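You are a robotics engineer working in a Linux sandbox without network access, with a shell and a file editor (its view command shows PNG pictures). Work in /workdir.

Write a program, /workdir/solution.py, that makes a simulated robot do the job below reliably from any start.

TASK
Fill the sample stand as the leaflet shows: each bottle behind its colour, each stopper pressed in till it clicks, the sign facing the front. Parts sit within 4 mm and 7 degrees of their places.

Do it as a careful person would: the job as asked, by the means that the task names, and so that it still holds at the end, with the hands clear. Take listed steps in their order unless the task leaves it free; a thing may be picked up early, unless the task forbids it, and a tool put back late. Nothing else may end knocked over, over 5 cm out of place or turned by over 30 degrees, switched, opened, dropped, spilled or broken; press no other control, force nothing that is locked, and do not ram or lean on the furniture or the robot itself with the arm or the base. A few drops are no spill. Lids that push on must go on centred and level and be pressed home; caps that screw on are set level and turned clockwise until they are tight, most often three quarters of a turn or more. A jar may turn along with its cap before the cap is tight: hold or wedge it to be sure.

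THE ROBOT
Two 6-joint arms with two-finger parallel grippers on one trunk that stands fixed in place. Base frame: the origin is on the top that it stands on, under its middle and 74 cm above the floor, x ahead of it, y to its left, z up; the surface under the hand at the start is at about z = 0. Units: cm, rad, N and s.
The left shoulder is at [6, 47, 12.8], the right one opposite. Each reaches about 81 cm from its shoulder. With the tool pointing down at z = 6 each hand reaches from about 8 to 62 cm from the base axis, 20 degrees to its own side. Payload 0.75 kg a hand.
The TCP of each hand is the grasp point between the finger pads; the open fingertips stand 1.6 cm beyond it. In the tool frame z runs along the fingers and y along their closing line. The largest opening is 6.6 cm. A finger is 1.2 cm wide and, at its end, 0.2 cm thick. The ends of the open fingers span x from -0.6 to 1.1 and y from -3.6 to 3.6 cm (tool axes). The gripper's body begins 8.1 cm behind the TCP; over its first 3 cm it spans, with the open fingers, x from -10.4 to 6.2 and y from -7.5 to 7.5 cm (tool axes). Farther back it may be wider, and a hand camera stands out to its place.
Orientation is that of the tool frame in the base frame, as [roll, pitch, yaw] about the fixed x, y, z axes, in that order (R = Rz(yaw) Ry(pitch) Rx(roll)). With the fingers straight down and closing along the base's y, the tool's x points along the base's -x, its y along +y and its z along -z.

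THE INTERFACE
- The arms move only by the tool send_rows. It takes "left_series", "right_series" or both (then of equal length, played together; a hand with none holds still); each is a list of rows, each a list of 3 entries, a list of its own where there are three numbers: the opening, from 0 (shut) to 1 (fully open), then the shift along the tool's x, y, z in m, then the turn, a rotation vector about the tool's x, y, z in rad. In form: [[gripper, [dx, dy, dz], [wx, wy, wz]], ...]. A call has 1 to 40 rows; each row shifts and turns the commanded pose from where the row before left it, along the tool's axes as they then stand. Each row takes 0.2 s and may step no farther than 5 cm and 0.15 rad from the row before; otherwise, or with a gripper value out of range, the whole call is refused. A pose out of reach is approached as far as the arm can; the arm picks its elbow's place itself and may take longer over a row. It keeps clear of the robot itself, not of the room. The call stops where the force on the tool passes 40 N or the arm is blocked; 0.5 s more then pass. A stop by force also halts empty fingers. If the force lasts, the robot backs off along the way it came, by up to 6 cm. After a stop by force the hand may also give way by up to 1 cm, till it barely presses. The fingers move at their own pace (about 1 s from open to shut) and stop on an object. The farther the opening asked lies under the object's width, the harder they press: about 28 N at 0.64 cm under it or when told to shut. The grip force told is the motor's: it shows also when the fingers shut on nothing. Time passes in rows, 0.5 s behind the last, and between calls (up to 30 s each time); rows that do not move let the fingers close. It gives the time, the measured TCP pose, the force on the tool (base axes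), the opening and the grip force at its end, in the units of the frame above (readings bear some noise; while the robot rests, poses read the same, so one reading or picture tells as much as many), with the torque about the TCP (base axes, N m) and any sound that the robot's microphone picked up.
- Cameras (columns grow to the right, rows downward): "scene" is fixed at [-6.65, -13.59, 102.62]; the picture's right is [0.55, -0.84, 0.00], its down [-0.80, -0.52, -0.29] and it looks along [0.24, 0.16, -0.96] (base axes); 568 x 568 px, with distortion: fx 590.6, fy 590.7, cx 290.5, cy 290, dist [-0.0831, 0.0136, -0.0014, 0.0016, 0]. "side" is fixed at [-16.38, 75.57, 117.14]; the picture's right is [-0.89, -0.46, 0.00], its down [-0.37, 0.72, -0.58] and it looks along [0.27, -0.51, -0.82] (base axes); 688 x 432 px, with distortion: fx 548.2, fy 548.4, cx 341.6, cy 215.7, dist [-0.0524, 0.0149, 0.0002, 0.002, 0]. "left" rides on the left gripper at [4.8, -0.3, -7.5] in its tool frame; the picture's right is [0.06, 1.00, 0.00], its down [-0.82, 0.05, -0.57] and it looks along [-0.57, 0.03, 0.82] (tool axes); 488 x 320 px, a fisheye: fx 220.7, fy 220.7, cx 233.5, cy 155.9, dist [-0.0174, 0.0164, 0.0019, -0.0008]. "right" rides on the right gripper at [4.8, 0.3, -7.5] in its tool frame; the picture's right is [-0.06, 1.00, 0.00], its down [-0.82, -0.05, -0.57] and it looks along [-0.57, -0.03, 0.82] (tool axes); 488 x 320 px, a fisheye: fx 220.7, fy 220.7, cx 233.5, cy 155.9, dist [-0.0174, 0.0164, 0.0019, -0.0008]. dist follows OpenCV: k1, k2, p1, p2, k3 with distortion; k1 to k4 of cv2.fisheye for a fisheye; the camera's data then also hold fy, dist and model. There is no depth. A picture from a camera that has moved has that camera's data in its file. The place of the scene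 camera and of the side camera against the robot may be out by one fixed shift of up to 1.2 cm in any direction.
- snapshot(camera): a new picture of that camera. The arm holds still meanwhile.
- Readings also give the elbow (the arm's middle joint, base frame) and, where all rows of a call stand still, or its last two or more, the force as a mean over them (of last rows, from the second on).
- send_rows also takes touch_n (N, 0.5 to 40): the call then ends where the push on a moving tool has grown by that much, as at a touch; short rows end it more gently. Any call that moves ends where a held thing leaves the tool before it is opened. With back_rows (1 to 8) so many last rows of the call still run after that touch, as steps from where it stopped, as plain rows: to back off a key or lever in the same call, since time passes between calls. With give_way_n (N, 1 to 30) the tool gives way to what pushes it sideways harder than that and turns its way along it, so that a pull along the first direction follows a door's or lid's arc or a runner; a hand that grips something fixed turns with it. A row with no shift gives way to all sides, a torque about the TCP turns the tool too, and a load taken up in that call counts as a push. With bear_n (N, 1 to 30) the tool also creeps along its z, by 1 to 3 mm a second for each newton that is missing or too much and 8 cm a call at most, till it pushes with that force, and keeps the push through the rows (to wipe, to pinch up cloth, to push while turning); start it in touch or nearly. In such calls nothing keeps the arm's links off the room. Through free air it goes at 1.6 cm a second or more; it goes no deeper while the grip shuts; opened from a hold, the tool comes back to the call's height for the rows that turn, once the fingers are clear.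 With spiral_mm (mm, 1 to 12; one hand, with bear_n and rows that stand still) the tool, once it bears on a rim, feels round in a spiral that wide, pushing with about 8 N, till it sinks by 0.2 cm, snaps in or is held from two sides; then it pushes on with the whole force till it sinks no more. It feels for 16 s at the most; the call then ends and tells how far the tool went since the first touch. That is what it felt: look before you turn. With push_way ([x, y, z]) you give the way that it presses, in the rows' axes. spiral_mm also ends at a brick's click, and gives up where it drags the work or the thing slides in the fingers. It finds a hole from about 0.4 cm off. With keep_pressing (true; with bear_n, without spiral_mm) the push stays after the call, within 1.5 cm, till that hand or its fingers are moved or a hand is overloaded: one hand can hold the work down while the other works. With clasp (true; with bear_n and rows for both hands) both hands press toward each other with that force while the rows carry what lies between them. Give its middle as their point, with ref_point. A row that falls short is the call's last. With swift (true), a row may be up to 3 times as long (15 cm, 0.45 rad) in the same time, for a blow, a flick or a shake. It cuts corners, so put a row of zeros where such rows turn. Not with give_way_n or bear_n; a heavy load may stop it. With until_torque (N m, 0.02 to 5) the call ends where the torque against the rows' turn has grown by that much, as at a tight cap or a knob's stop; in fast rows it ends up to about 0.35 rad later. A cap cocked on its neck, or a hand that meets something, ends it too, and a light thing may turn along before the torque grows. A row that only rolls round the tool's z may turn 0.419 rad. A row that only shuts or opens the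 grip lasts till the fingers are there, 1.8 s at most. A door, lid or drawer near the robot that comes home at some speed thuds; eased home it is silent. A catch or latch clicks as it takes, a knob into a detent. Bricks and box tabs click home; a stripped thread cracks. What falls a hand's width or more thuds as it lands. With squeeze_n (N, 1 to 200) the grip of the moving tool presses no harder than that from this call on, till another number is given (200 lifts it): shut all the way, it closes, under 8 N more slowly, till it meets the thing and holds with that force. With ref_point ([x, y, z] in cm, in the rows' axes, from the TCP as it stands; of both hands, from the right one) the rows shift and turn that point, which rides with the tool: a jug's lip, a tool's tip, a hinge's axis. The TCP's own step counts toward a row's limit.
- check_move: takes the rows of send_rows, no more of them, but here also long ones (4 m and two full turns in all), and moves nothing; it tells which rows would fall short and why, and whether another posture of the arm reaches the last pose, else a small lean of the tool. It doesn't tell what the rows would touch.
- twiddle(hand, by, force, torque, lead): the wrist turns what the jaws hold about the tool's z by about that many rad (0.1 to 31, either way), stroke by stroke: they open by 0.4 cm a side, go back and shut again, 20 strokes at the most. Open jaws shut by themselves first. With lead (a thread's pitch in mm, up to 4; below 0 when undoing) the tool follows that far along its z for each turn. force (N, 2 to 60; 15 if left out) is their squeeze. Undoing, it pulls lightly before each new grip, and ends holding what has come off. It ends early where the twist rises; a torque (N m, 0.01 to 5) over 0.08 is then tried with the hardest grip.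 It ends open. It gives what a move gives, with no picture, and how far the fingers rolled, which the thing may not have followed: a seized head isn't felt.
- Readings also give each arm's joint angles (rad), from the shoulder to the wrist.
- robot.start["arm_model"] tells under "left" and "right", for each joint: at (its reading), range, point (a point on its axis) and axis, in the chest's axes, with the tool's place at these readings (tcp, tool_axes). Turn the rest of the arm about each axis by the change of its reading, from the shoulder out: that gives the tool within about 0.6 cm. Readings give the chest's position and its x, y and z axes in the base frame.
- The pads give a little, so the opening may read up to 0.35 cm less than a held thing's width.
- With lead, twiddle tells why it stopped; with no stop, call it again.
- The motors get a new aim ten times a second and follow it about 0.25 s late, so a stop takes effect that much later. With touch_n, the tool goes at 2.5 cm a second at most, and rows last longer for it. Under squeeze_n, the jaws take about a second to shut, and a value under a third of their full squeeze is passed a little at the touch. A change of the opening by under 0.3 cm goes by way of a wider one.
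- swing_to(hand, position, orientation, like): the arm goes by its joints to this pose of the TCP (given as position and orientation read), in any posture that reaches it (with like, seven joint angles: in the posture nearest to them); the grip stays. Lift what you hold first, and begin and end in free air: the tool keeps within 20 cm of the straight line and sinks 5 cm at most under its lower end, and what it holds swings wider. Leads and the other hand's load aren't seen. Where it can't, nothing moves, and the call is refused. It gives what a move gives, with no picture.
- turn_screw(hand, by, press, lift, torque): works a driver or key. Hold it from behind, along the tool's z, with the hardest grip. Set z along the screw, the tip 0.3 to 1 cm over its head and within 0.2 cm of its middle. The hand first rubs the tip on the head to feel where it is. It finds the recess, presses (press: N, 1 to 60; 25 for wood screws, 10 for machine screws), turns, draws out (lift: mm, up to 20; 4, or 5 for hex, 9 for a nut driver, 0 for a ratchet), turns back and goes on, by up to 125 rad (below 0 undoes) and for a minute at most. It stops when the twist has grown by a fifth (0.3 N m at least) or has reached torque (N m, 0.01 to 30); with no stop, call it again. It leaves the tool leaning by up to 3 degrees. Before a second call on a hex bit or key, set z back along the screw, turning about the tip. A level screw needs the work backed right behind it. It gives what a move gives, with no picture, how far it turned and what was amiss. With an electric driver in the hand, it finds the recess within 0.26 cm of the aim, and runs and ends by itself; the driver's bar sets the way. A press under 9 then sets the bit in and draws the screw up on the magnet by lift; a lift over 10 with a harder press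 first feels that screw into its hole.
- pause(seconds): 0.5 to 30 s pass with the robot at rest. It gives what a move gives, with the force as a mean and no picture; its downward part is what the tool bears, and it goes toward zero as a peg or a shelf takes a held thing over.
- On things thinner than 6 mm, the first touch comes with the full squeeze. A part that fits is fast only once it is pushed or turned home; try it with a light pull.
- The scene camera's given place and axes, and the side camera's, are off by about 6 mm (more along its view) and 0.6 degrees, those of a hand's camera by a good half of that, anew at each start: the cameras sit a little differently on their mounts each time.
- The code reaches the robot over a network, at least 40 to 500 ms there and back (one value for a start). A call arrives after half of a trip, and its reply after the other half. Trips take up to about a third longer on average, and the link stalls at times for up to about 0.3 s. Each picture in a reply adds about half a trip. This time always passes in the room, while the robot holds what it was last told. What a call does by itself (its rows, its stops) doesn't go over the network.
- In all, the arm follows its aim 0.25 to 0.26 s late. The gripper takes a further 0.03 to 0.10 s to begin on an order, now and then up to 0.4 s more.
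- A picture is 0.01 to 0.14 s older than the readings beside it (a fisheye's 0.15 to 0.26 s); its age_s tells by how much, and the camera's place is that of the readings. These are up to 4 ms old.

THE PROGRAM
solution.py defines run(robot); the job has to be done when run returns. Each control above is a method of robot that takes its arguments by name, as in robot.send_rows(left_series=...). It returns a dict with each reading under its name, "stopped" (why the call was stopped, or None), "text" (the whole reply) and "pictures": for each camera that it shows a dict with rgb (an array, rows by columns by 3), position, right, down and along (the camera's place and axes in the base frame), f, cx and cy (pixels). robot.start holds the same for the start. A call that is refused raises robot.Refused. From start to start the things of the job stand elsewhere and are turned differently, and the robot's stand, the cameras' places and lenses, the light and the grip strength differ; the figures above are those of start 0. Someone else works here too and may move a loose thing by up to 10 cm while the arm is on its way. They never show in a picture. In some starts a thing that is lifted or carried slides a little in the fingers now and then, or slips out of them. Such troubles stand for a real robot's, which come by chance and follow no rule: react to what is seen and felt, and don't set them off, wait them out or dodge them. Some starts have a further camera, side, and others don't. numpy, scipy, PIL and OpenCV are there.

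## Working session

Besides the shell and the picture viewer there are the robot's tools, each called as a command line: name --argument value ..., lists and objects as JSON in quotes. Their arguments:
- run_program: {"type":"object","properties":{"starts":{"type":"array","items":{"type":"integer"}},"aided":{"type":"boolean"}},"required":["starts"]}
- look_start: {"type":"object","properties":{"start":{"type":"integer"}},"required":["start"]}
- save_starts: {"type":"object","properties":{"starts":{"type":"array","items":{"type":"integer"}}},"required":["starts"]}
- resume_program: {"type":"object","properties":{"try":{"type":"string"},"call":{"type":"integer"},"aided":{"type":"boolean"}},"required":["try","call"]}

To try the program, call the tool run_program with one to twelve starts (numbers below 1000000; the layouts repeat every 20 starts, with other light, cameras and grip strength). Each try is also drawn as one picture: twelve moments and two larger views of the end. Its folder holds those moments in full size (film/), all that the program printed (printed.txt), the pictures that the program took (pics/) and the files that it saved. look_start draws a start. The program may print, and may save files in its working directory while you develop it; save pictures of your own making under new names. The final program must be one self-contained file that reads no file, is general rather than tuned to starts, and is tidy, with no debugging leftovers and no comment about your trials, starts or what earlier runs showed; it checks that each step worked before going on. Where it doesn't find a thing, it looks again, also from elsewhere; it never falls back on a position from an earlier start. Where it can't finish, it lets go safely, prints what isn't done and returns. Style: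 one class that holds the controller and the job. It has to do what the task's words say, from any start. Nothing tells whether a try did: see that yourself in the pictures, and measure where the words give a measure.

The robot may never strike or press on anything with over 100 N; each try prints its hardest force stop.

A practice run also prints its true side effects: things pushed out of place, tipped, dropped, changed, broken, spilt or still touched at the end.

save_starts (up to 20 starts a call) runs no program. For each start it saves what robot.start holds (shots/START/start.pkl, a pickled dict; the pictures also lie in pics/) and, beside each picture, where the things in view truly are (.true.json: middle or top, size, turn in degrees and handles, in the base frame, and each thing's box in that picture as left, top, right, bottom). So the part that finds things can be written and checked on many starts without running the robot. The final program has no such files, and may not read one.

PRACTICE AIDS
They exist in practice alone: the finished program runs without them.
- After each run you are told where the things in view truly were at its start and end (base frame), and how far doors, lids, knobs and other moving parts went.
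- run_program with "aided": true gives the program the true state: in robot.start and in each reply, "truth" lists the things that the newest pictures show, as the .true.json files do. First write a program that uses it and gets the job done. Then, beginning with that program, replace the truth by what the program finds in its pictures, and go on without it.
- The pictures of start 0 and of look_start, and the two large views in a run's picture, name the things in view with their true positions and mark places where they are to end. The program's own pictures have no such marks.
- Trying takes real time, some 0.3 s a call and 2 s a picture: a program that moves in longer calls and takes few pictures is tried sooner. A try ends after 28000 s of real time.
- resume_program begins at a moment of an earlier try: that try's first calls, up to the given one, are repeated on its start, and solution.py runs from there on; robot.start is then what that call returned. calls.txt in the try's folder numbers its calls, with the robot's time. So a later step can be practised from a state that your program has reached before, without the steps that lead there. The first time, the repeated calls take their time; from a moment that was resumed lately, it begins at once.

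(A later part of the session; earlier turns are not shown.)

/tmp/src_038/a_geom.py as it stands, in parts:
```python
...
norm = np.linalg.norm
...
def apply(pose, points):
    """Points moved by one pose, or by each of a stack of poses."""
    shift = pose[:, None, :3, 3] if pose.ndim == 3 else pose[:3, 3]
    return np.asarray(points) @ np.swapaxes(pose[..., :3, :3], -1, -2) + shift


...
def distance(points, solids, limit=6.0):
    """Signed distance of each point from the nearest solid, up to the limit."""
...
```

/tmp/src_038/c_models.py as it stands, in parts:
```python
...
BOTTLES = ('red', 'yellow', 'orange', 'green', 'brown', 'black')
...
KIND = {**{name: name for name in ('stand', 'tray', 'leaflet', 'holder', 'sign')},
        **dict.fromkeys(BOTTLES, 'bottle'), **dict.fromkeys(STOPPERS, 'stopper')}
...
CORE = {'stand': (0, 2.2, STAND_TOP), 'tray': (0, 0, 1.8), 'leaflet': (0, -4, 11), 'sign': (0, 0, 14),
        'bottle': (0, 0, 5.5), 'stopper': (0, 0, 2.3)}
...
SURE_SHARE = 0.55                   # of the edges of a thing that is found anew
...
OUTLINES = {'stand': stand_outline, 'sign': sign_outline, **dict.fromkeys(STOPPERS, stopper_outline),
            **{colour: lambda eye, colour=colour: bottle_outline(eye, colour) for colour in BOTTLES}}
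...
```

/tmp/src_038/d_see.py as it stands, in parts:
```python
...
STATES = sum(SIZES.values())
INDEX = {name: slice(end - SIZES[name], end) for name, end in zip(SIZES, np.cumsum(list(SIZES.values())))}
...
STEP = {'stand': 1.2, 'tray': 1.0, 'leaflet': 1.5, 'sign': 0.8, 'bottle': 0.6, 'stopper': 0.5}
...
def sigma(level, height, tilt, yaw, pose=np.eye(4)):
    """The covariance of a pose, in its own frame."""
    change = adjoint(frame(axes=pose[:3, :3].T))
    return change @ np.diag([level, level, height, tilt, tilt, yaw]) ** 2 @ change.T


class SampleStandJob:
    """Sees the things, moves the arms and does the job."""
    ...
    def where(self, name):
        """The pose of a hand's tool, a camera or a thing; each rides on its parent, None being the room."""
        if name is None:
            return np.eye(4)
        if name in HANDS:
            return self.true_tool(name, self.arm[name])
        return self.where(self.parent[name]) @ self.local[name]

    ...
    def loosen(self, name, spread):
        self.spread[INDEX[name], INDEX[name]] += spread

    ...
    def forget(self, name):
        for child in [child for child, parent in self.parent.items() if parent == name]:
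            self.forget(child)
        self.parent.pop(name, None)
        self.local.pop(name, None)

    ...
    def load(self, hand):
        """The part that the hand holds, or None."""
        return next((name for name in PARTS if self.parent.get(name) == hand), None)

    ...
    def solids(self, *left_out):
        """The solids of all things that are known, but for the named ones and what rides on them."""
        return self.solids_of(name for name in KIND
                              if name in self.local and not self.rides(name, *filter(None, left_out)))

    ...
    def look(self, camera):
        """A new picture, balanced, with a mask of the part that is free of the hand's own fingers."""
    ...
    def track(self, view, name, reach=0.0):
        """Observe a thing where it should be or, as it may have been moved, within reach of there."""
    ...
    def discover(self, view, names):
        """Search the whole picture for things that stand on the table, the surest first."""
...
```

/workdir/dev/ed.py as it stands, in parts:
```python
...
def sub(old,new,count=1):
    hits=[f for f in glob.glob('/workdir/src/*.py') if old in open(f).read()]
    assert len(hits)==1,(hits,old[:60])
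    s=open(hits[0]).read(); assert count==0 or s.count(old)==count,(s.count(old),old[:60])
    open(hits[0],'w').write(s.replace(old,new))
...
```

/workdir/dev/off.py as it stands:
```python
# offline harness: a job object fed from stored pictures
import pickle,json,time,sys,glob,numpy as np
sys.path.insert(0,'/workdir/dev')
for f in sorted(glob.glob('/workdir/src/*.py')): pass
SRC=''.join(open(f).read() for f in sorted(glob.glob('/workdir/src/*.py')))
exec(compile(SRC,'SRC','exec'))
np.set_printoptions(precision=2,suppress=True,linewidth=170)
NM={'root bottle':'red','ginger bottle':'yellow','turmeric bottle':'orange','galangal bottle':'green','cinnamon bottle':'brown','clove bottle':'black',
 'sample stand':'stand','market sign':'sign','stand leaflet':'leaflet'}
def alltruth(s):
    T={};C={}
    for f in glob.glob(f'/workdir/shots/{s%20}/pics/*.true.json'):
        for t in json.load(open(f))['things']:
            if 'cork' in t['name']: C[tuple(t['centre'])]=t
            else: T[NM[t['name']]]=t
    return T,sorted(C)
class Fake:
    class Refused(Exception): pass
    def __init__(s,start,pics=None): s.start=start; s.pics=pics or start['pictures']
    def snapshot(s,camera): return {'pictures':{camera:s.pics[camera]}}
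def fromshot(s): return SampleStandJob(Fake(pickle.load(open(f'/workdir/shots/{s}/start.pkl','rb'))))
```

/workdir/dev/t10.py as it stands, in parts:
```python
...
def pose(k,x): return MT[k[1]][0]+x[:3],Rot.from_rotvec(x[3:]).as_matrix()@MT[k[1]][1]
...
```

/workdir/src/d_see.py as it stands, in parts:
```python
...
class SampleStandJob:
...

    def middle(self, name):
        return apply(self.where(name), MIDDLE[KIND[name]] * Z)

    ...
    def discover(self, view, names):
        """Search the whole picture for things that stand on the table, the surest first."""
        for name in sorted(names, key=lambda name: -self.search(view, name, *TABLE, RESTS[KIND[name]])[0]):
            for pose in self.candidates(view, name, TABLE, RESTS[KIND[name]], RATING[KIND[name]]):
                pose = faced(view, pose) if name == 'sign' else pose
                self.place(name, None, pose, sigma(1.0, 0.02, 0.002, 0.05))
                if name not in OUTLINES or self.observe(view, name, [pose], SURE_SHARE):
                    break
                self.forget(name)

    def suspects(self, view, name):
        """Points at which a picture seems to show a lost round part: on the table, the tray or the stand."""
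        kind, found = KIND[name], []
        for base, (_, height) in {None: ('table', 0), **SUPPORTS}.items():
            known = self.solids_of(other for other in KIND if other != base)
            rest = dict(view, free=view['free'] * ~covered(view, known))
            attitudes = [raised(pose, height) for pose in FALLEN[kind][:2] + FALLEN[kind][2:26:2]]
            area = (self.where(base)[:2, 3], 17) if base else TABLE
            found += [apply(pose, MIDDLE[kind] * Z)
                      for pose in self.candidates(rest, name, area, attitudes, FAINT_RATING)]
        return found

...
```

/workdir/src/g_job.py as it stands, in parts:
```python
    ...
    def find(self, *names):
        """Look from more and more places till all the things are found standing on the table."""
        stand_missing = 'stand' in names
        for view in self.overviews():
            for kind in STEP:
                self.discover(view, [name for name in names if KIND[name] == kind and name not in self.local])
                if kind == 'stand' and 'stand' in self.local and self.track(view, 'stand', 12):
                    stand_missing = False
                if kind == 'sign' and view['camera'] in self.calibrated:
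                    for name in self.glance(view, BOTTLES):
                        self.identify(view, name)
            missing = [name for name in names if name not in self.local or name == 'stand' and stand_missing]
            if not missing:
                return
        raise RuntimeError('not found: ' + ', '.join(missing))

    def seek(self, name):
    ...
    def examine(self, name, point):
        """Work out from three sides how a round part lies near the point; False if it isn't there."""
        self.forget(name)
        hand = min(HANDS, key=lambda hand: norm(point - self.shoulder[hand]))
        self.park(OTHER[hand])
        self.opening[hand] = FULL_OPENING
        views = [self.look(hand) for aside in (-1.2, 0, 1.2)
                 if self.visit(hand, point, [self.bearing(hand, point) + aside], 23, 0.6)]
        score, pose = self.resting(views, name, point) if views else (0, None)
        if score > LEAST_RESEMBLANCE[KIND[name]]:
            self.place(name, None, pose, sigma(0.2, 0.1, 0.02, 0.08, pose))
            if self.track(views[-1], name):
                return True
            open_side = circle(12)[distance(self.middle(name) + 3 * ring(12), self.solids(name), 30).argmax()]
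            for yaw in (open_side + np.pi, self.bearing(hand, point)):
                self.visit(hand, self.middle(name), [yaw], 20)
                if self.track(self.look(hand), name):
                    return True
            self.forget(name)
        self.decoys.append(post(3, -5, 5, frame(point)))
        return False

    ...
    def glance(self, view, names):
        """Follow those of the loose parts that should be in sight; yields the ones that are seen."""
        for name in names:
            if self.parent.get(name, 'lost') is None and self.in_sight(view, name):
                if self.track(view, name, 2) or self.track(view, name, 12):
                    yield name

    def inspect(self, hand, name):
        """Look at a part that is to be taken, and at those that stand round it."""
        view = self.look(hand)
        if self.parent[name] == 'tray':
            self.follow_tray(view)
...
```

```bash
cd /workdir && cat > dev/r611.py <<'E'
exec(open('/workdir/dev/off.py').read())
from PIL import Image
def pic(p):
    d=json.load(open(p+'.json')); d['rgb']=np.array(Image.open(p+'.png').convert('RGB'))
    return d
st=pickle.load(open('/workdir/shots/611/start.pkl','rb'))
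print({k:type(v) for k,v in st['pictures']['scene'].items()})
R='/workdir/runs/038_start611/pics/'
j=SampleStandJob(Fake(st,{'scene':pic(R+'005_scene'),'side':pic(R+'006_side')}))
j.limb=lambda hand,pose=None:[]
T,C=alltruth(611)
F=fit_edges; last={}
def fit_edges(*a):
    r=F(*a)
    if len(a[4])>2: last['f']=r
    return r
O=SampleStandJob.observe
def near(p): 
    n=min(T,key=lambda n:norm(p[:2]-T[n]['centre'][:2])); return n,round(norm(p[:2]-T[n]['centre'][:2]),1)
def observe(self,view,name,g,ls):
    r=O(self,view,name,g,ls); print('   observe',name,near(g[0][:3,3]),last['f'][:2],r); return r
SampleStandJob.observe=observe
S=SampleStandJob.search
def search(self,view,name,*a):
    r=S(self,view,name,*a); print('  search',name,round(r[0],2),None if r[1] is None else near(r[1][:3,3])); return r
SampleStandJob.search=search
names=('stand','leaflet','tray','sign')+BOTTLES
for cam in ('scene','side'):
    v=j.look(cam); print(cam,j.gain[cam])
    for kind in STEP:
        j.discover(v,[n for n in names if KIND[n]==kind and n not in j.local])
        if kind=='stand': j.track(v,'stand',12)
    print({n:near(j.where(n)[:3,3]) for n in names if n in j.local})
E
python dev/r611.py; sed -n 1,300p src/c_models.py
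```

```text
{'position': <class 'numpy.ndarray'>, 'right': <class 'numpy.ndarray'>, 'down': <class 'numpy.ndarray'>, 'along': <class 'numpy.ndarray'>, 'f': <class 'float'>, 'cx': <class 'float'>, 'cy': <class 'float'>, 'fy': <class 'float'>, 'dist': <class 'numpy.ndarray'>, 'model': <class 'str'>, 'age_s': <class 'float'>, 'rgb': <class 'numpy.ndarray'>}
scene [0.74 0.81 0.77]
  search stand 0.71 ('stand', np.float64(1.7))
  search stand 0.71 ('stand', np.float64(1.7))
   observe stand ('stand', np.float64(1.7)) (379, np.float64(0.9358024691358025)) True
  search stand 0.71 ('stand', np.float64(1.5))
   observe stand ('stand', np.float64(1.5)) (378, np.float64(0.9333333333333333)) True
  search tray 0.89 ('sign', np.float64(12.7))
  search tray 0.89 ('sign', np.float64(12.7))
  search leaflet 0.76 ('leaflet', np.float64(1.6))
  search leaflet 0.76 ('leaflet', np.float64(1.6))
  search sign 0.66 ('sign', np.float64(1.6))
  search sign 0.66 ('sign', np.float64(1.6))
   observe sign ('sign', np.float64(1.6)) (54, np.float64(0.574468085106383)) True
  search red 0.33 ('red', np.float64(2.0))
  search yellow 0.5 ('yellow', np.float64(1.8))
  search orange 0.42 ('orange', np.float64(1.8))
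  search green 0.41 ('green', np.float64(2.0))
  search brown 0.37 ('red', np.float64(1.8))
  search black 0.57 ('sign', np.float64(43.3))
  search black 0.57 ('sign', np.float64(43.3))
   observe black ('sign', np.float64(43.3)) (28, np.float64(0.2641509433962264)) False
  search black 0.55 ('yellow', np.float64(8.6))
   observe black ('yellow', np.float64(8.6)) (23, np.float64(0.21296296296296297)) False
  search black 0.52 ('sign', np.float64(46.0))
   observe black ('sign', np.float64(46.0)) (22, np.float64(0.25287356321839083)) False
  search yellow 0.5 ('yellow', np.float64(1.8))
   observe yellow ('yellow', np.float64(1.8)) (81, np.float64(0.680672268907563)) True
  search orange 0.4 ('orange', np.float64(1.6))
   observe orange ('orange', np.float64(1.6)) (100, np.float64(0.8403361344537815)) True
  search green 0.42 ('green', np.float64(1.8))
   observe green ('green', np.float64(1.8)) (101, np.float64(0.8487394957983193)) True
  search brown 0.38 ('red', np.float64(1.7))
   observe brown ('red', np.float64(1.7)) (90, np.float64(0.7563025210084033)) True
  search red 0.11 ('yellow', np.float64(35.9))
{'stand': ('stand', np.float64(1.5)), 'leaflet': ('leaflet', np.float64(1.6)), 'tray': ('sign', np.float64(12.7)), 'sign': ('sign', np.float64(1.3)), 'yellow': ('yellow', np.float64(1.8)), 'orange': ('orange', np.float64(1.6)), 'green': ('green', np.float64(1.8)), 'brown': ('red', np.float64(1.7))}
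side [0.71 0.77 0.75]
  search stand 0.82 ('stand', np.float64(0.9))
   observe stand ('stand', np.float64(1.5)) (383, np.float64(0.945679012345679)) True
  search red 0.25 ('yellow', np.float64(32.2))
  search black 0.73 ('black', np.float64(1.7))
  search black 0.73 ('black', np.float64(1.7))
   observe black ('black', np.float64(1.7)) (90, np.float64(0.72)) True
  search red 0.25 ('yellow', np.float64(32.3))
   observe red ('yellow', np.float64(32.3)) (23, np.float64(0.23469387755102042)) False
  search red 0.2 ('brown', np.float64(1.5))
{'stand': ('stand', np.float64(1.5)), 'leaflet': ('leaflet', np.float64(1.6)), 'tray': ('sign', np.float64(12.7)), 'sign': ('sign', np.float64(1.3)), 'yellow': ('yellow', np.float64(1.8)), 'orange': ('orange', np.float64(1.6)), 'green': ('green', np.float64(1.8)), 'brown': ('red', np.float64(1.7)), 'black': ('black', np.float64(1.5))}
# ------------------------------------------------------------------ the things
# Each thing's frame lies under its middle, z up; the front of the stand and the sign is toward -y.

BOTTLES = ('red', 'yellow', 'orange', 'green', 'brown', 'black')
STOPPERS = tuple(f'stopper {number}' for number in range(1, 7))
PARTS = BOTTLES + STOPPERS + ('sign',)
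KIND = {**{name: name for name in ('stand', 'tray', 'leaflet', 'holder', 'sign')},
        **dict.fromkeys(BOTTLES, 'bottle'), **dict.fromkeys(STOPPERS, 'stopper')}
ROUND = ('bottle', 'stopper')

STAND_TOP, STAND_HALF = 4.0, (16.38, 5.12)
HOLES = np.c_[5.2 * (np.arange(6) - 2.5), np.full(6, -0.6), np.zeros(6)]
HOLE_FLOOR, HOLE_RADIUS, PATCH_Y, PATCH_HALF = 1.4, 1.91, -3.85, (2.0, 0.85)
SLOT_FLOOR, SLOT_Y, SLOT_HALF = 2.05, 3.61, (10.06, 0.435)
SIGN_HALF = np.array([10.0, 0.4, 7.25])
TRAY_SEATS = grid([-5.5, 0, 5.5], [-2.8, 2.8], [0.7])
STOPPER_SEAT = 7.1                  # above the foot of its bottle
LEAFLET_FACE = frame(-9.65 * Y, turn(-0.468 * X))
SOLIDS = {
    'stand': [block((16.5, 5.2), 0, STAND_TOP)],
    'tray': [block((8.3, 5.5), 0, 1.8)],
    'holder': [block((11.6, 2.0), 0, 2.4)],
    'leaflet': [block((21.5, 3), 0, 30, LEAFLET_FACE @ frame(2.5 * Y))],
    'sign': [block(SIGN_HALF[:2], 0, 2 * SIGN_HALF[2])],
    'bottle': [post(1.7, 0, 6.7), post(1.25, 6.7, 8.2)],
    'stopper': [post(0.9, 0, 1.1), post(1.35, 1.1, 2.6)]}
CORE = {'stand': (0, 2.2, STAND_TOP), 'tray': (0, 0, 1.8), 'leaflet': (0, -4, 11), 'sign': (0, 0, 14),
        'bottle': (0, 0, 5.5), 'stopper': (0, 0, 2.3)}
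RESTS = {**dict.fromkeys(('stand', 'leaflet'), [flat(0, 0, yaw) for yaw in circle(64)]),
         **dict.fromkeys(('tray', 'sign'), [flat(0, 0, yaw) for yaw in circle(48)[:24]]),
         **dict.fromkeys(ROUND, [np.eye(4)])}
RESTS['sign'] = [raised(pose, 0.45) for pose in RESTS['sign']]
FALLEN = {kind: [flat(0, 0, yaw) @ grounded(turn(tilt * Y), SOLIDS[kind])
                 for tilt in tilts for yaw in circle(24 if 0 < tilt < 3 else 1)]
          for kind, tilts in (('bottle', (0, np.pi, np.pi / 2)), ('stopper', (0, np.pi, np.pi / 2, 1.03)))}
SUPPORTS = {'tray': ('tray', 1.4), 'stand': ('wood', STAND_TOP)}       # colour and height
PATCHES = {colour + ' patch': [block(PATCH_HALF, STAND_TOP, STAND_TOP, frame((hole[0], PATCH_Y, 0))),
                               block((PATCH_HALF[0], 0), 1.0, 3.0, frame((hole[0], -STAND_HALF[1], 0)))]
           for colour, hole in zip(BOTTLES, HOLES)}         # on the stand's top and front
LEAST_EDGES = {'stand': 32, 'sign': 25, 'bottle': 20, 'stopper': 12}
LEAST_SHARE = {'stand': 0.5, 'sign': 0.4, 'bottle': 0.42, 'stopper': 0.5}
SURE_SHARE = 0.55                   # of the edges of a thing that is found anew
FINGER_LINES = np.array([[(0.628, 0, 1.481), (-0.112, 0, 1.488)],
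                         [(-0.112, 0, 1.488), (-2.704, 0.726, -5.7)],
                         [(0.858, 0.121, 1.6), (1.697, 1.973, -2.6)]])
GLASS = np.array([0.3, 0.5, 0.8])   # the step of colour into glass
FROM_CORK, FROM_PURPLE = (-0.5, 0.5, 0.7), (-0.35, 0.9, 0.05)


def rectangle(x, y, z, half, spacing):
    """Points round a level rectangle, with their directions and outward directions."""
    points, outward = [], []
    for axis, other in ((0, 1), (1, 0)):
        count = int(2 * half[other] / spacing) + 1
        for side in (-1, 1):
            for share in (np.arange(count) + 0.5) / count * 2 - 1:
                out = side * np.eye(3)[axis]
                points.append((x, y, z) + half[axis] * out + share * (half[other] - 0.15) * np.eye(3)[other])
                outward.append(out)
    return np.array(points), np.cross(Z, outward), np.array(outward)


def hoop(radius, z, count=32):
    """Points round a level circle, with their directions and outward directions."""
    return radius * ring(count) + z * Z, np.cross(Z, ring(count)), ring(count)


def band(radius, angles, heights):
    return np.array([(radius * np.cos(angle), radius * np.sin(angle), z) for angle in angles for z in heights])


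def toward(model, eye):
    """For each edge point, the cosine between its outward direction and the way to the eye."""
    return np.sum(unit(eye - model[:, :3]) * model[:, 6:9], 1)


def belt(eye, radius, z, outward, step, **options):
    """The part in sight of an edge round a cylinder."""
    model = edges(*hoop(radius, z), step, **options)
    model = model[toward(model, eye) > 0.08]
    model[:, 6:9] = outward
    return model


def flanks(eye, radius, low, high, step, **options):
    """The two straight outlines of a cylinder."""
    spread = np.arccos(min(radius / (norm(eye[:2]) + 1e-9), 1))
    parts = []
    for angle in (heading(eye) - spread, heading(eye) + spread):
        points = band(radius, [angle], np.arange(low, high, 0.35))
        parts.append(edges(points, Z, band(1, [angle], [0]), step, **options))
    return np.vstack(parts)[:None if spread > 0.7 else 0]


STAND_PRINT = np.vstack(
    [edges(hole + hoop(HOLE_RADIUS, STAND_TOP, 20)[0], *hoop(1, 0, 20)[1:], RGB['wood'] - RGB['dark'], weight=0.3)
     for hole in HOLES]
    + [edges(*rectangle(hole[0], PATCH_Y, STAND_TOP, PATCH_HALF, 0.5), RGB['wood'] - RGB[colour + ' patch'])
       for hole, colour in zip(HOLES, BOTTLES)]
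    + [edges(*rectangle(0, SLOT_Y, STAND_TOP, SLOT_HALF, 0.7), RGB['wood'] - RGB['dark'])])
STAND_RIM = edges(*rectangle(0, 0, STAND_TOP, STAND_HALF, 0.8), RGB['table'] - RGB['wood'], weight=0.6)


def stand_outline(eye):
    return np.vstack([STAND_PRINT, STAND_RIM[toward(STAND_RIM, eye) < 0]])


def bottle_outline(eye, colour):
    label, spice = RGB[colour + ' label'], RGB[colour + ' spice']
    parts = [belt(eye, 1.722, 2.76, -Z, spice - label), belt(eye, 1.722, 5.67, Z, spice - label),
             flanks(eye, 1.722, 3.0, 5.6, RGB['table'] - label, purity=0.2),
             belt(eye, 1.71, 0.34, -Z, unit(RGB['table'] - spice) + unit(RGB['dark'] - spice), purity=0.2)]
    if unit(eye - 8.2 * Z)[2] > 0.5:
        parts += [edges(*hoop(1.26, 8.18), -GLASS, weight=0.6), edges(*hoop(0.996, 8.18), GLASS, weight=0.6)]
    else:
        parts.append(flanks(eye, 1.26, 7.1, 8.1, -GLASS))
    return np.vstack(parts)


def stopper_outline(eye):
    parts = [flanks(eye, 1.355, 1.25, 2.4, FROM_CORK, purity=0)]
    for radius, z, side in ((1.35, 2.49, 1), (1.34, 1.065, -1)):
        rim = edges(*hoop(radius, z), FROM_CORK, purity=0)
        parts.append(rim[toward(rim, eye) * side * (eye[2] - z) < 0])
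    return np.vstack(parts)


SIGN_LABEL = edges(*[part @ turn(-np.pi / 2 * X) for part in rectangle(0, 11.71, SIGN_HALF[1], (9.72, 2.41), 0.8)],
                   RGB['purple'] - RGB['paper'])


def sign_outline(eye):
    """The edges of the board that have the background beside them and, from the front, those of its label.

    From behind, the foot is left out, as the rim of the slot would be taken for it."""
    middle = SIGN_HALF[2] * Z
    behind = unit(eye - middle)[1]
    parts = [SIGN_LABEL] if behind < -0.3 else []
    for axis in range(3):
        a, b = (axis + 1) % 3, (axis + 2) % 3
        for side_a, side_b in grid([-1, 1], [-1, 1]):
            shown = [side * (eye - middle)[k] > SIGN_HALF[k] for k, side in ((a, side_a), (b, side_b))]
            if shown[0] != shown[1]:
                out_a, out_b = side_a * np.eye(3)[a], side_b * np.eye(3)[b]
                along = np.linspace(-1, 1, int(4 * SIGN_HALF[axis]) + 3) * (SIGN_HALF[axis] - 0.2)
                points = middle + SIGN_HALF * (out_a + out_b) + np.outer(along, np.eye(3)[axis])
                parts.append(edges(points, np.eye(3)[axis], out_b if shown[0] else out_a, FROM_PURPLE, purity=0))
    model = np.vstack(parts)
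    end_on = abs(np.sum(unit(eye - model[:, :3]) * model[:, 3:6], 1)) >= 0.93
    return model[~end_on & ((model[:, 2] > 0.1) | (behind <= 0.3))]


def finger_lines(opening, side):
    return (FINGER_LINES + opening / 2 * Y) * (1, side, 1)


def mask_hand(view, mount, opening):
    """Take the fingers and the rim of the lens out of the free part of a hand camera's picture."""
    rows, columns = np.indices(view['free'].shape)
    view['free'][np.hypot(columns - view['cx'], rows - view['cy']) > 1.08 * view['f']] = 0
    for side in (-1, 1):
        (tip, corner), (_, root), (_, knuckle) = project(view, apply(inv(mount), finger_lines(opening, side)))
        outside = view['cx'] + side * 300
        shape = np.int32([tip, corner, root, (root[0], 400), (outside, 400), (outside, knuckle[1] - 18),
                          knuckle + (side * 15, -6), knuckle])
        cv2.fillPoly(view['free'], [shape], 0)
        cv2.polylines(view['free'], [shape], True, 0, 7)


def finger_outline(opening):
    parts = []
    for side in (-1, 1):
        shares = (np.linspace(0.2, 0.8, 6), np.linspace(0.05, 0.9, 22), np.linspace(0.06, 0.8, 18))
        for (a, b), share, outward in zip(finger_lines(opening, side), shares, (-side * Y, -side * Y, X)):
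            parts.append(edges(a + share[:, None] * (b - a), b - a, outward, (1, 1.2, 1)))
    return np.vstack(parts)


OUTLINES = {'stand': stand_outline, 'sign': sign_outline, **dict.fromkeys(STOPPERS, stopper_outline),
            **{colour: lambda eye, colour=colour: bottle_outline(eye, colour) for colour in BOTTLES}}

# Coloured marks by which things are searched for; the x of a round thing faces the camera.
MARKS = {
    'stand': [(grid(hole[0] + np.array([-1.2, 0, 1.2]), PATCH_Y + np.array([-0.3, 0.3]), [STAND_TOP]),
               colour + ' patch', 0.5) for hole, colour in zip(HOLES, BOTTLES)]
    + [(np.vstack([grid(np.linspace(-15.6, 15.6, 13), [2.2], [STAND_TOP]),
                   grid(np.linspace(-15.6, 15.6, 7), [-2.2, -0.6], [STAND_TOP]),
                   grid([-15, -12.5, 12.5, 15], [4.2], [STAND_TOP])]), 'wood', 3),
       (np.vstack([HOLES + STAND_TOP * Z, grid(np.linspace(-9, 9, 7), [SLOT_Y], [STAND_TOP])]), 'wood', -0.6),
       (rectangle(0, 0, 2.0, (19, 7.7), 4)[0], 'wood', -1.2)],
    'tray': [(np.vstack([grid([-7.6, -2.75, 2.75, 7.6], [-4.8, -1.5, 1.5, 4.8], [1.8]),
                         grid([-5.5, 0, 5.5], [0], [1.8])]), 'tray', 2),
             (TRAY_SEATS + 2.5 * Z, 'cork', 0.7),
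             (rectangle(0, 0, 0.9, (9.6, 6.8), 3)[0], 'table', 1.5)],
    'leaflet': [(apply(LEAFLET_FACE, grid(np.linspace(-20, 20, 9), [0], [1, 5, 12, 20, 28])), 'paper', 2),
                (apply(LEAFLET_FACE, grid([-22, 22], [0], [2, 6, 10])), 'paper', -1),
                (grid(np.linspace(-20, 20, 9), [-10.6], [0]), 'table', 1)],
    'sign': [(grid(np.linspace(-9.4, 9.4, 7), [0], [3.5, 6, 8.3, 14.3]), 'purple', 3),
             (np.vstack([grid([-10.7, 10.7], [0], [4, 8, 12, 14]),
                         grid(np.linspace(-9, 9, 5), [-1.4, 1.4], [2.4])]), 'purple', -1.5),
             (grid(np.linspace(-11, 11, 6), [-1.4, 1.4], [2.4]), 'table', -1)],
    **dict.fromkeys(STOPPERS, [(np.vstack([hoop(1.0, 2.6, 8)[0], hoop(0.4, 2.6, 4)[0]]), 'cork', 2),
                               (band(1.9, np.linspace(1.2, 5.08, 8), [2.6]), 'cork', -1.5),
                               (band(2.0, np.linspace(-0.8, 0.8, 3), [1.1]), 'cork', -0.5)]),
    **{colour: [(band(1.7, np.linspace(-0.9, 0.9, 5), [3.4, 5.0]), colour + ' label', 2),
                (np.vstack([band(1.5, np.linspace(-1.2, 1.2, 5), [6.3]), band(1.7, [-0.5, 0.5], [1.6])]),
                 colour + ' spice', 2),
                (band(2.4, [-1.5, 1.5], [1.5, 4, 6.5]), 'table', 0.8)] for colour in BOTTLES}}
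PRINT_MARKS = [(grid(np.linspace(-8, 8, 9), [0], [9.8, 11.2, 12.8]), 'purple', -1)]


# Radius, top and colour of each section of a round part, from the foot up.
SECTIONS = {**dict.fromkeys(STOPPERS, [(0.85, 1.1, 'plug'), (1.35, 2.6, 'cork')]),
            **{colour: [(1.7, 2.76, colour + ' spice'), (1.7, 5.67, colour + ' label'),
                        (1.7, 6.7, colour + ' spice'), (1.25, 8.2, 'glass')] for colour in BOTTLES}}


def coat(name, eye):
    """Points that are spread evenly over what the eye sees of a round part, and their colours."""
    radii, tops, colours = zip(*SECTIONS[name])
    sight = unit(tops[-1] / 2 * Z - eye)
    across = unit(np.cross(sight, (0.01, 0.02, 1)))
    span, depths = (np.linspace(-1, 1, count) * (tops[-1] / 2 + 0.6) for count in (21, 50))
    rays = tops[-1] / 2 * Z + grid(span, span, depths) @ [across, np.cross(sight, across), sight]
    section = np.searchsorted((0, *tops), rays[:, 2])
    inside = (norm(rays[:, :2], axis=1) < np.take((0, *radii, 0), section)).reshape(-1, len(depths))
    first = (inside & (inside.cumsum(1) == 1)).ravel()
    return [(rays[first & (section == k + 1)], colour) for k, colour in enumerate(colours)]


def resemblance(views, name, poses):
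    """How many points of a round part the pictures bear out, at each of some nearby poses of one attitude."""
    return np.mean([sum(view['evidence'][colour][cells(view, poses, points)].sum(1)
                        for points, colour in coat(name, apply(inv(poses[len(poses) // 2]), view['pose'][:3, 3])))
                    for view in views], 0)


def faced(view, pose):
    """The sign's pose, turned round if its print is not on the side that was taken for its front."""
    printed = rate(view, PRINT_MARKS, pose[None])[0] > 0
    return pose if printed == (apply(inv(pose), view['pose'][:3, 3])[1] < 0) else pose @ flat(0, 0, np.pi)


def picture_noise(name, seen):
    """The covariance of one picture's fit; the sign's distance shows poorly, and so does its face if seen edge-on."""
    spread = np.diag([0.04] * 3 + [0.001] * 3) ** 2
    if name == 'sign':
        sight = np.r_[inv(seen)[:3, 3] - SIGN_HALF[2] * Z, 0, 0, 0]
        spread += np.outer(sight, sight) * 0.025 ** 2
        spread += np.diag([0.6, 0, 0.6, 0, 0.05, 0]) ** 2 * (abs(unit(sight)[1]) < 0.2)
    return spread


# ------------------------------------------------------------------ how the parts are handled

SEATS = {**{colour: ('stand', frame(hole + HOLE_FLOOR * Z)) for colour, hole in zip(BOTTLES, HOLES)},
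         **{stopper: (colour, frame(STOPPER_SEAT * Z)) for stopper, colour in zip(STOPPERS, BOTTLES)},
         'sign': ('stand', frame((0, SLOT_Y, SLOT_FLOOR)))}
DEPTH = {'bottle': STAND_TOP - HOLE_FLOOR, 'stopper': 1.1, 'sign': STAND_TOP - SLOT_FLOOR}
MIDDLE = {'bottle': 4.1, 'stopper': 1.3, 'sign': SIGN_HALF[2]}
PAD_HEIGHT = {'bottle': 4.8, 'stopper': 2.05, 'sign': 12.3}
LYING_PADS = {'bottle': (4.8, 2.0), 'stopper': (2.05,)}
PICK_RISE = {'bottle': 5.2, 'stopper': 2.4, 'sign': 4.0}    # from the grip up to where the fingers are clear
OPENING = {'bottle': 5.0, 'stopper': 4.4, 'sign': 3.0}
WIDTH = {'bottle': (2.9, 3.7), 'stopper': (2.2, 2.9), 'sign': (0.5, 1.0)}
CLEAR_HEIGHT = 13.0     # of a part's foot over the filled stand
SETTLE_RISE, SHOVE_LENGTH, DRAG_OPENING = 2.0, 9.0, 5.0
LEANS, LYING_LEANS = (0, 0.2, 0.35, 0.5, 0.6, -0.2, -0.4), (0, 0.3, 0.55, 0.75, 0.95, -0.3, -0.55, -0.7)
SIGN_GRIPS = [pinch((x, 0, PAD_HEIGHT['sign']), yaw, lean)
              for x, yaw, lean in grid((-8.3, -6, -4, -2, 0, 2, 4, 6, 8.3), (0, np.pi), (-0.3, 0, 0.25, 0.45, 0.65))]
MEETINGS = [flat(x, y, yaw, 14.0) for x, y, yaw in grid((20, 28), (-7, 0, 7), circle(12))]
PASSING_COST, LAYING_COST = 2.5, 10.0
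LAID = {kind: [grounded(turn(side * tilt * Y), SOLIDS[kind]) for side in (-1, 1)]
        for kind, tilt in (('bottle', np.pi / 2), ('stopper', 1.9))}     # an inverted stopper tips over from here
SLIDES = [frame(PAD + (x, 0, z), turn(pitch * Y)) @ frame(-PAD)
          for x, z, pitch in ((0, 0.7, 0), (0, 1.4, 0), (0, -0.7, 0), (0.7, 0, 0), (-0.7, 0, 0),
                              (0, 0, 0.2), (0, 0, -0.2), (0, 0, 0.4), (0, 0, -0.4))]
SIGN_LEANS = (-0.07, -0.035, 0, 0.035, 0.07)        # that the slot allows
FEET = {**dict.fromkeys(ROUND, np.zeros((1, 3))), 'sign': grid([-7, 7], [0], [0])}
CALIBRATION_VIEWS = ((0, 30, 0.45), (0.9, 26, 0.35), (-0.9, 26, 0.35), (0, 23, 0.8), (0.5, 30, 0.7), (-0.5, 30, 0.7))
LOOKOUTS = np.array([(42, 45, 0), (42, 18, 0), (12, 20, 0), (20, 62, 0), (25, -5, 0)])


def awkwardness(held):
    """A cost for holding a part aslant or off its middle."""
    grip = inv(held)
    return 2.5 * tilt_of(grip @ np.diag([1, -1, -1, 1])) ** 2 + 0.025 * norm(apply(grip, PAD)[:2]) ** 2


def centred(held, kind):
    """A part's pose in the tool frame once the fingers have squared and centred it."""
    if kind in ROUND:
        change = np.cross(held[:3, 2], unit(held[:3, 2] * (1, 0, 1)))
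        held = held @ flat(0, 0, -np.arctan2(held[1, 0], held[1, 1]))
    else:
        change = np.cross(held[:3, 1], np.sign(held[1, 1]) * Y)
    held = frame(PAD, turn(change)) @ frame(-PAD) @ held
    return frame(-held[1, 3] * Y) @ held
```

```bash
cd /workdir && cat dev/ed.py && cat > /tmp/e1.py <<'E'
exec(open('/workdir/dev/ed.py').read())
sub('''    def middle(self, name):
''','''    def swap(self, one, two):
        """Let two loose things, of which one may be missing, change names."""
        order = np.arange(STATES)
        order[np.r_[INDEX[one], INDEX[two]]] = np.r_[INDEX[two], INDEX[one]]
        self.spread = self.spread[np.ix_(order, order)]
        for known in (self.parent, self.local):
            known.update({new: known.pop(old) for old, new in ((one, two), (two, one)) if old in known})

    def middle(self, name):
''')
sub('''    def suspects(self, view, name):
''','''    def unravel(self, view, name):
        """A missing bottle may have been taken for another, if that other one shows elsewhere in the picture."""
        for other in BOTTLES:
            if name not in self.local and self.parent.get(other, 'lost') is None:
                self.swap(name, other)
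                self.discover(view, [other])
                if other not in self.local:
                    self.swap(name, other)

    def suspects(self, view, name):
''')
sub('''        self.forget(name)
        for new, place in ((name, self.local.get(colour)), (colour, pose[0])):
            if place is not None:
                self.place(new, None, place, sigma(0.5, 0.02, 0.002, 0.01, place))
        return False
''','''        self.swap(name, colour)
        self.loosen(colour, sigma(0.3, 0, 0, 0, self.where(colour)))
        return False
''')
sub('''        """Look from more and more places till all the things are found standing on the table."""
''','''        """Look from more and more places till all the things are found standing on the table.

        A bottle that stays missing is sought again when its turn comes."""
''')
sub('''            missing = [name for name in names if name not in self.local or name == 'stand' and stand_missing]
            if not missing:
                return
        raise RuntimeError('not found: ' + ', '.join(missing))
''','''            for name in names:
                if name in BOTTLES:
                    self.unravel(view, name)
            missing = [name for name in names if name not in self.local or name == 'stand' and stand_missing]
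            if not missing:
                return
        if set(missing) - set(BOTTLES):
            raise RuntimeError('not found: ' + ', '.join(missing))
''')
E
python /tmp/e1.py && sed -i "s/^    print({n:near/    for n in BOTTLES: j.unravel(v,n)\n    print({n:near/" dev/r611.py && time python dev/r611.py | grep -v search
```

```text
import glob
def sub(old,new,count=1):
    hits=[f for f in glob.glob('/workdir/src/*.py') if old in open(f).read()]
    assert len(hits)==1,(hits,old[:60])
    s=open(hits[0]).read(); assert count==0 or s.count(old)==count,(s.count(old),old[:60])
    open(hits[0],'w').write(s.replace(old,new))
def method(name,new):
    """replace a whole method/function"""
    import re
    for f in glob.glob('/workdir/src/*.py'):
        s=open(f).read(); m=re.search(r'^( *)(@staticmethod\n *)?def '+name+r'\(',s,re.M)
        if m:
            ind=len(m[1]); e=re.search(r'\n\n+(?= {0,%d}\S)|\n*\Z'%ind,s[m.end():]); 
            open(f,'w').write(s[:m.start()]+new.strip('\n')+s[m.end()+e.start():]); return
    raise KeyError(name)
{'position': <class 'numpy.ndarray'>, 'right': <class 'numpy.ndarray'>, 'down': <class 'numpy.ndarray'>, 'along': <class 'numpy.ndarray'>, 'f': <class 'float'>, 'cx': <class 'float'>, 'cy': <class 'float'>, 'fy': <class 'float'>, 'dist': <class 'numpy.ndarray'>, 'model': <class 'str'>, 'age_s': <class 'float'>, 'rgb': <class 'numpy.ndarray'>}
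scene [0.74 0.81 0.77]
   observe stand ('stand', np.float64(1.7)) (379, np.float64(0.9358024691358025)) True
   observe stand ('stand', np.float64(1.5)) (378, np.float64(0.9333333333333333)) True
   observe sign ('sign', np.float64(1.6)) (54, np.float64(0.574468085106383)) True
   observe black ('sign', np.float64(43.3)) (28, np.float64(0.2641509433962264)) False
   observe black ('yellow', np.float64(8.6)) (23, np.float64(0.21296296296296297)) False
   observe black ('sign', np.float64(46.0)) (22, np.float64(0.25287356321839083)) False
   observe yellow ('yellow', np.float64(1.8)) (81, np.float64(0.680672268907563)) True
   observe orange ('orange', np.float64(1.6)) (100, np.float64(0.8403361344537815)) True
   observe green ('green', np.float64(1.8)) (101, np.float64(0.8487394957983193)) True
   observe brown ('red', np.float64(1.7)) (90, np.float64(0.7563025210084033)) True
   observe brown ('brown', np.float64(1.7)) (90, np.float64(0.7563025210084033)) True
{'stand': ('stand', np.float64(1.5)), 'leaflet': ('leaflet', np.float64(1.6)), 'tray': ('sign', np.float64(12.7)), 'sign': ('sign', np.float64(1.3)), 'red': ('red', np.float64(1.7)), 'yellow': ('yellow', np.float64(1.8)), 'orange': ('orange', np.float64(1.6)), 'green': ('green', np.float64(1.8)), 'brown': ('brown', np.float64(1.7))}
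side [0.71 0.77 0.75]
   observe stand ('stand', np.float64(1.5)) (385, np.float64(0.9506172839506173)) True
   observe black ('black', np.float64(1.7)) (90, np.float64(0.72)) True
{'stand': ('stand', np.float64(1.5)), 'leaflet': ('leaflet', np.float64(1.6)), 'tray': ('sign', np.float64(12.7)), 'sign': ('sign', np.float64(1.3)), 'red': ('red', np.float64(1.7)), 'yellow': ('yellow', np.float64(1.8)), 'orange': ('orange', np.float64(1.6)), 'green': ('green', np.float64(1.8)), 'brown': ('brown', np.float64(1.8)), 'black': ('black', np.float64(1.5))}
real	0m14.586s
user	0m14.142s
sys	0m1.839s
```

```bash
cd /workdir && cat > dev/q3.py <<'E'
exec(open('/workdir/dev/off.py').read())
names=('stand','leaflet','tray','sign')+BOTTLES
for s in map(int,sys.argv[1].split(',')):
    j=fromshot(s); T,C=alltruth(s); o=f'{s:4d}'; t0=time.time()
    def near(p):
        n=min(BOTTLES,key=lambda n:norm(p[:2]-T[n]['centre'][:2]) if n in T else 99); d=norm(p[:2]-T[n]['centre'][:2]); return n if d<3.5 else 'GHOST'
    def state(): return ' '.join(f'{n}:'+(near(j.where(n)[:3,3]) if n in j.local else '-') for n in BOTTLES if n not in j.local or near(j.where(n)[:3,3])!=n)
    for cam in ('scene','side'):
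        if cam not in j.reply['pictures']: continue
        v=j.look(cam)
        for kind in STEP:
            j.discover(v,[n for n in names if KIND[n]==kind and n not in j.local])
            if kind=='stand' and 'stand' in j.local: j.track(v,'stand',12)
        a=state()
        for n in BOTTLES: j.unravel(v,n)
        b=state()
        o+=f' | {cam}: {a}'+(f'  ==> {b}' if a!=b else '')
    print(o,f'{time.time()-t0:.0f}s',flush=True)
E
export OMP_NUM_THREADS=1 OPENBLAS_NUM_THREADS=1
(timeout 420 python dev/q3.py $(seq -s, 1000 1039) > /tmp/q3a.txt 2>&1 &) ; timeout 420 python dev/q3.py $(seq -s, 1060 1099) > /tmp/q3b.txt 2>&1; sleep 3; cat /tmp/q3a.txt /tmp/q3b.txt
```

```text
1000 | scene: red:- | side:  22s
1001 | scene: red:- yellow:- | side:  23s
1002 | scene: red:- yellow:- brown:- | side:  18s
1003 | scene: red:- brown:red black:- | side: brown:red 24s
1004 | scene: yellow:- brown:- black:- | side: brown:-  ==> brown:black black:GHOST 21s
1005 | scene: red:- brown:red black:- | side: red:- brown:red black:-  ==> black:- 28s
1006 | scene: red:- green:- brown:- black:- | side: red:-  ==> red:yellow 24s
1007 | scene: yellow:- | side:  31s
1008 | scene: orange:- brown:- black:- | side: orange:-  ==> orange:red 41s
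1009 | scene: yellow:- orange:- brown:- black:- | side: yellow:- black:- 40s
1010 | scene:  | side:  23s
1011 | scene: red:- green:- brown:- black:- | side: green:- brown:- 30s
1012 | scene: green:- brown:- black:- | side: brown:-  ==> brown:red 25s
1013 | scene: red:- | side: red:- 36s
1014 | scene: red:- yellow:- green:- brown:red black:- | side: yellow:- brown:red black:GHOST  ==> yellow:red black:GHOST 31s
1060 | scene:  | side:  20s
1061 | scene: yellow:- black:- | side:  25s
1062 | scene: red:- yellow:- orange:- green:- brown:red | side: red:- orange:- green:- brown:red 25s
1063 | scene: yellow:- orange:- brown:- | side: orange:-  ==> orange:green 21s
1064 | scene: yellow:- orange:- | side:  24s
1065 | scene: red:- orange:- green:- brown:red black:- | side: red:- orange:- brown:red black:-  ==> red:yellow orange:red black:- 31s
1066 | scene: red:- brown:red black:- | side: brown:red black:-  ==> brown:red black:yellow 26s
1067 | scene:  | side:  44s
1068 | scene: yellow:- | side:  44s
1069 | scene: red:- yellow:- orange:- green:- brown:red black:- | side: red:- green:- brown:red black:-  ==> red:yellow green:yellow brown:red black:yellow 43s
1070 | scene: yellow:- brown:- black:- | side:  25s
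1071 | scene: red:- green:- brown:red black:- | side: red:- brown:red 28s
1072 | scene: red:- yellow:- orange:- green:- brown:red black:-  ==> yellow:- orange:- green:- brown:orange black:- | side: yellow:- orange:- brown:orange black:- 29s
```

```bash
cd /workdir && cat > /tmp/e2.py <<'E'
exec(open('/workdir/dev/ed.py').read())
sub('''                if name not in OUTLINES or self.observe(view, name, [pose], SURE_SHARE):
                    break
                self.forget(name)
''','''                if name not in OUTLINES or self.observe(view, name, [pose], SURE_SHARE) and self.apart(name):
                    break
                self.forget(name)

    def apart(self, name):
        """Whether a thing is clear of the others, and so is not one of them found a second time."""
        return distance(apply(self.where(name), [CORE[KIND[name]]]), self.solids(name))[0] > 0.5
''')
E
python /tmp/e2.py; grep -n "^def distance" -A14 src/a_geom.py
export OMP_NUM_THREADS=1 OPENBLAS_NUM_THREADS=1
(timeout 420 python dev/q3.py 1003,1004,1005,1006,1008,1012 > /tmp/q3a.txt 2>&1 &) ; timeout 420 python dev/q3.py 1014,1063,1065,1066,1069,1072 > /tmp/q3b.txt 2>&1; sleep 5; cat /tmp/q3a.txt /tmp/q3b.txt; top -bn1 | head -12
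```

```text
141:def distance(points, solids, limit=6.0):
142-    """Signed distance of each point from the nearest solid, up to the limit."""
143-    nearest = np.full(points.shape[:-1], limit)
144-    low, high = points.reshape(-1, 3).min(0), points.reshape(-1, 3).max(0)
145-    for pose, half, radius in solids:
146-        extent = abs(pose[:3, :3]) @ half + limit
147-        if np.any(pose[:3, 3] + extent < low) or np.any(pose[:3, 3] - extent > high):
148-            continue
149-        x, y, z = np.moveaxis(abs((points - pose[:3, 3]) @ pose[:3, :3]) - half + (radius, radius, 0), -1, 0)
150-        side = np.hypot(np.maximum(x, 0), np.maximum(y, 0)) + np.minimum(np.maximum(x, y), 0) - radius
151-        outside = np.hypot(np.maximum(side, 0), np.maximum(z, 0))
152-        nearest = np.minimum(nearest, outside + np.minimum(np.maximum(side, z), 0))
153-    return nearest
154-
155-
1003 | scene: red:- brown:red black:- | side: red:- brown:red  ==>  39s
1004 | scene: yellow:- brown:- black:- | side: brown:-  ==> brown:black black:GHOST 26s
1005 | scene: red:- brown:red black:- | side: red:- brown:red black:-  ==> black:- 30s
1006 | scene: red:- green:- brown:- black:- | side: red:- 28s
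1008 | scene: orange:- brown:- black:- | side: orange:- black:- 44s
1012 | scene: green:- brown:- black:- | side: brown:- 25s
1014 | scene: red:- yellow:- green:- brown:red black:- | side: yellow:- brown:red black:GHOST  ==> yellow:red black:GHOST 29s
1063 | scene: yellow:- orange:- brown:- | side: orange:- 31s
1065 | scene: red:- orange:- green:- brown:red black:- | side: red:- orange:- brown:red black:-  ==> red:yellow orange:red black:- 30s
1066 | scene: red:- brown:red black:- | side: brown:red black:-  ==> brown:red black:yellow 32s
1069 | scene: red:- yellow:- orange:- green:- brown:red black:- | side: red:- green:- brown:red black:-  ==> green:- black:- 45s
1072 | scene: red:- yellow:- orange:- green:- brown:red black:-  ==> yellow:- orange:- green:- brown:orange black:- | side: yellow:- orange:- brown:orange black:- 27s
top - 15:16:24 up 21:16,  0 users,  load average: 1.89, 1.80, 1.29
Tasks: 80 total, 1 running, 79 sleep, 0 d-sleep, 0 stopped, 0 zombie
%Cpu(s):  0.0 us,  2.4 sy,  0.0 ni, 95.2 id,  0.0 wa,  0.0 hi,  0.0 si,  2.4 st 
MiB Mem :   3984.7 total,   3455.2 free,    362.9 used,    427.4 buff/cache     
MiB Swap:      0.0 total,      0.0 free,      0.0 used.   3621.8 avail Mem 

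  PID USER      PR  NI    VIRT    RES    SHR S  %CPU  %MEM     TIME+ COMMAND
    1 root      10 -10   67584  14796   9968 S   9.8   0.4   6:14.84 process_a+
    2 root      20   0       0      0      0 S   0.0   0.0   0:00.03 kthreadd
    3 root      20   0       0      0      0 S   0.0   0.0   0:00.00 pool_work+
    4 root       0 -20       0      0      0 I   0.0   0.0   0:00.00 kworker/R+
    5 root       0 -20       0      0      0 I   0.0   0.0   0:00.00 kworker/R+
```

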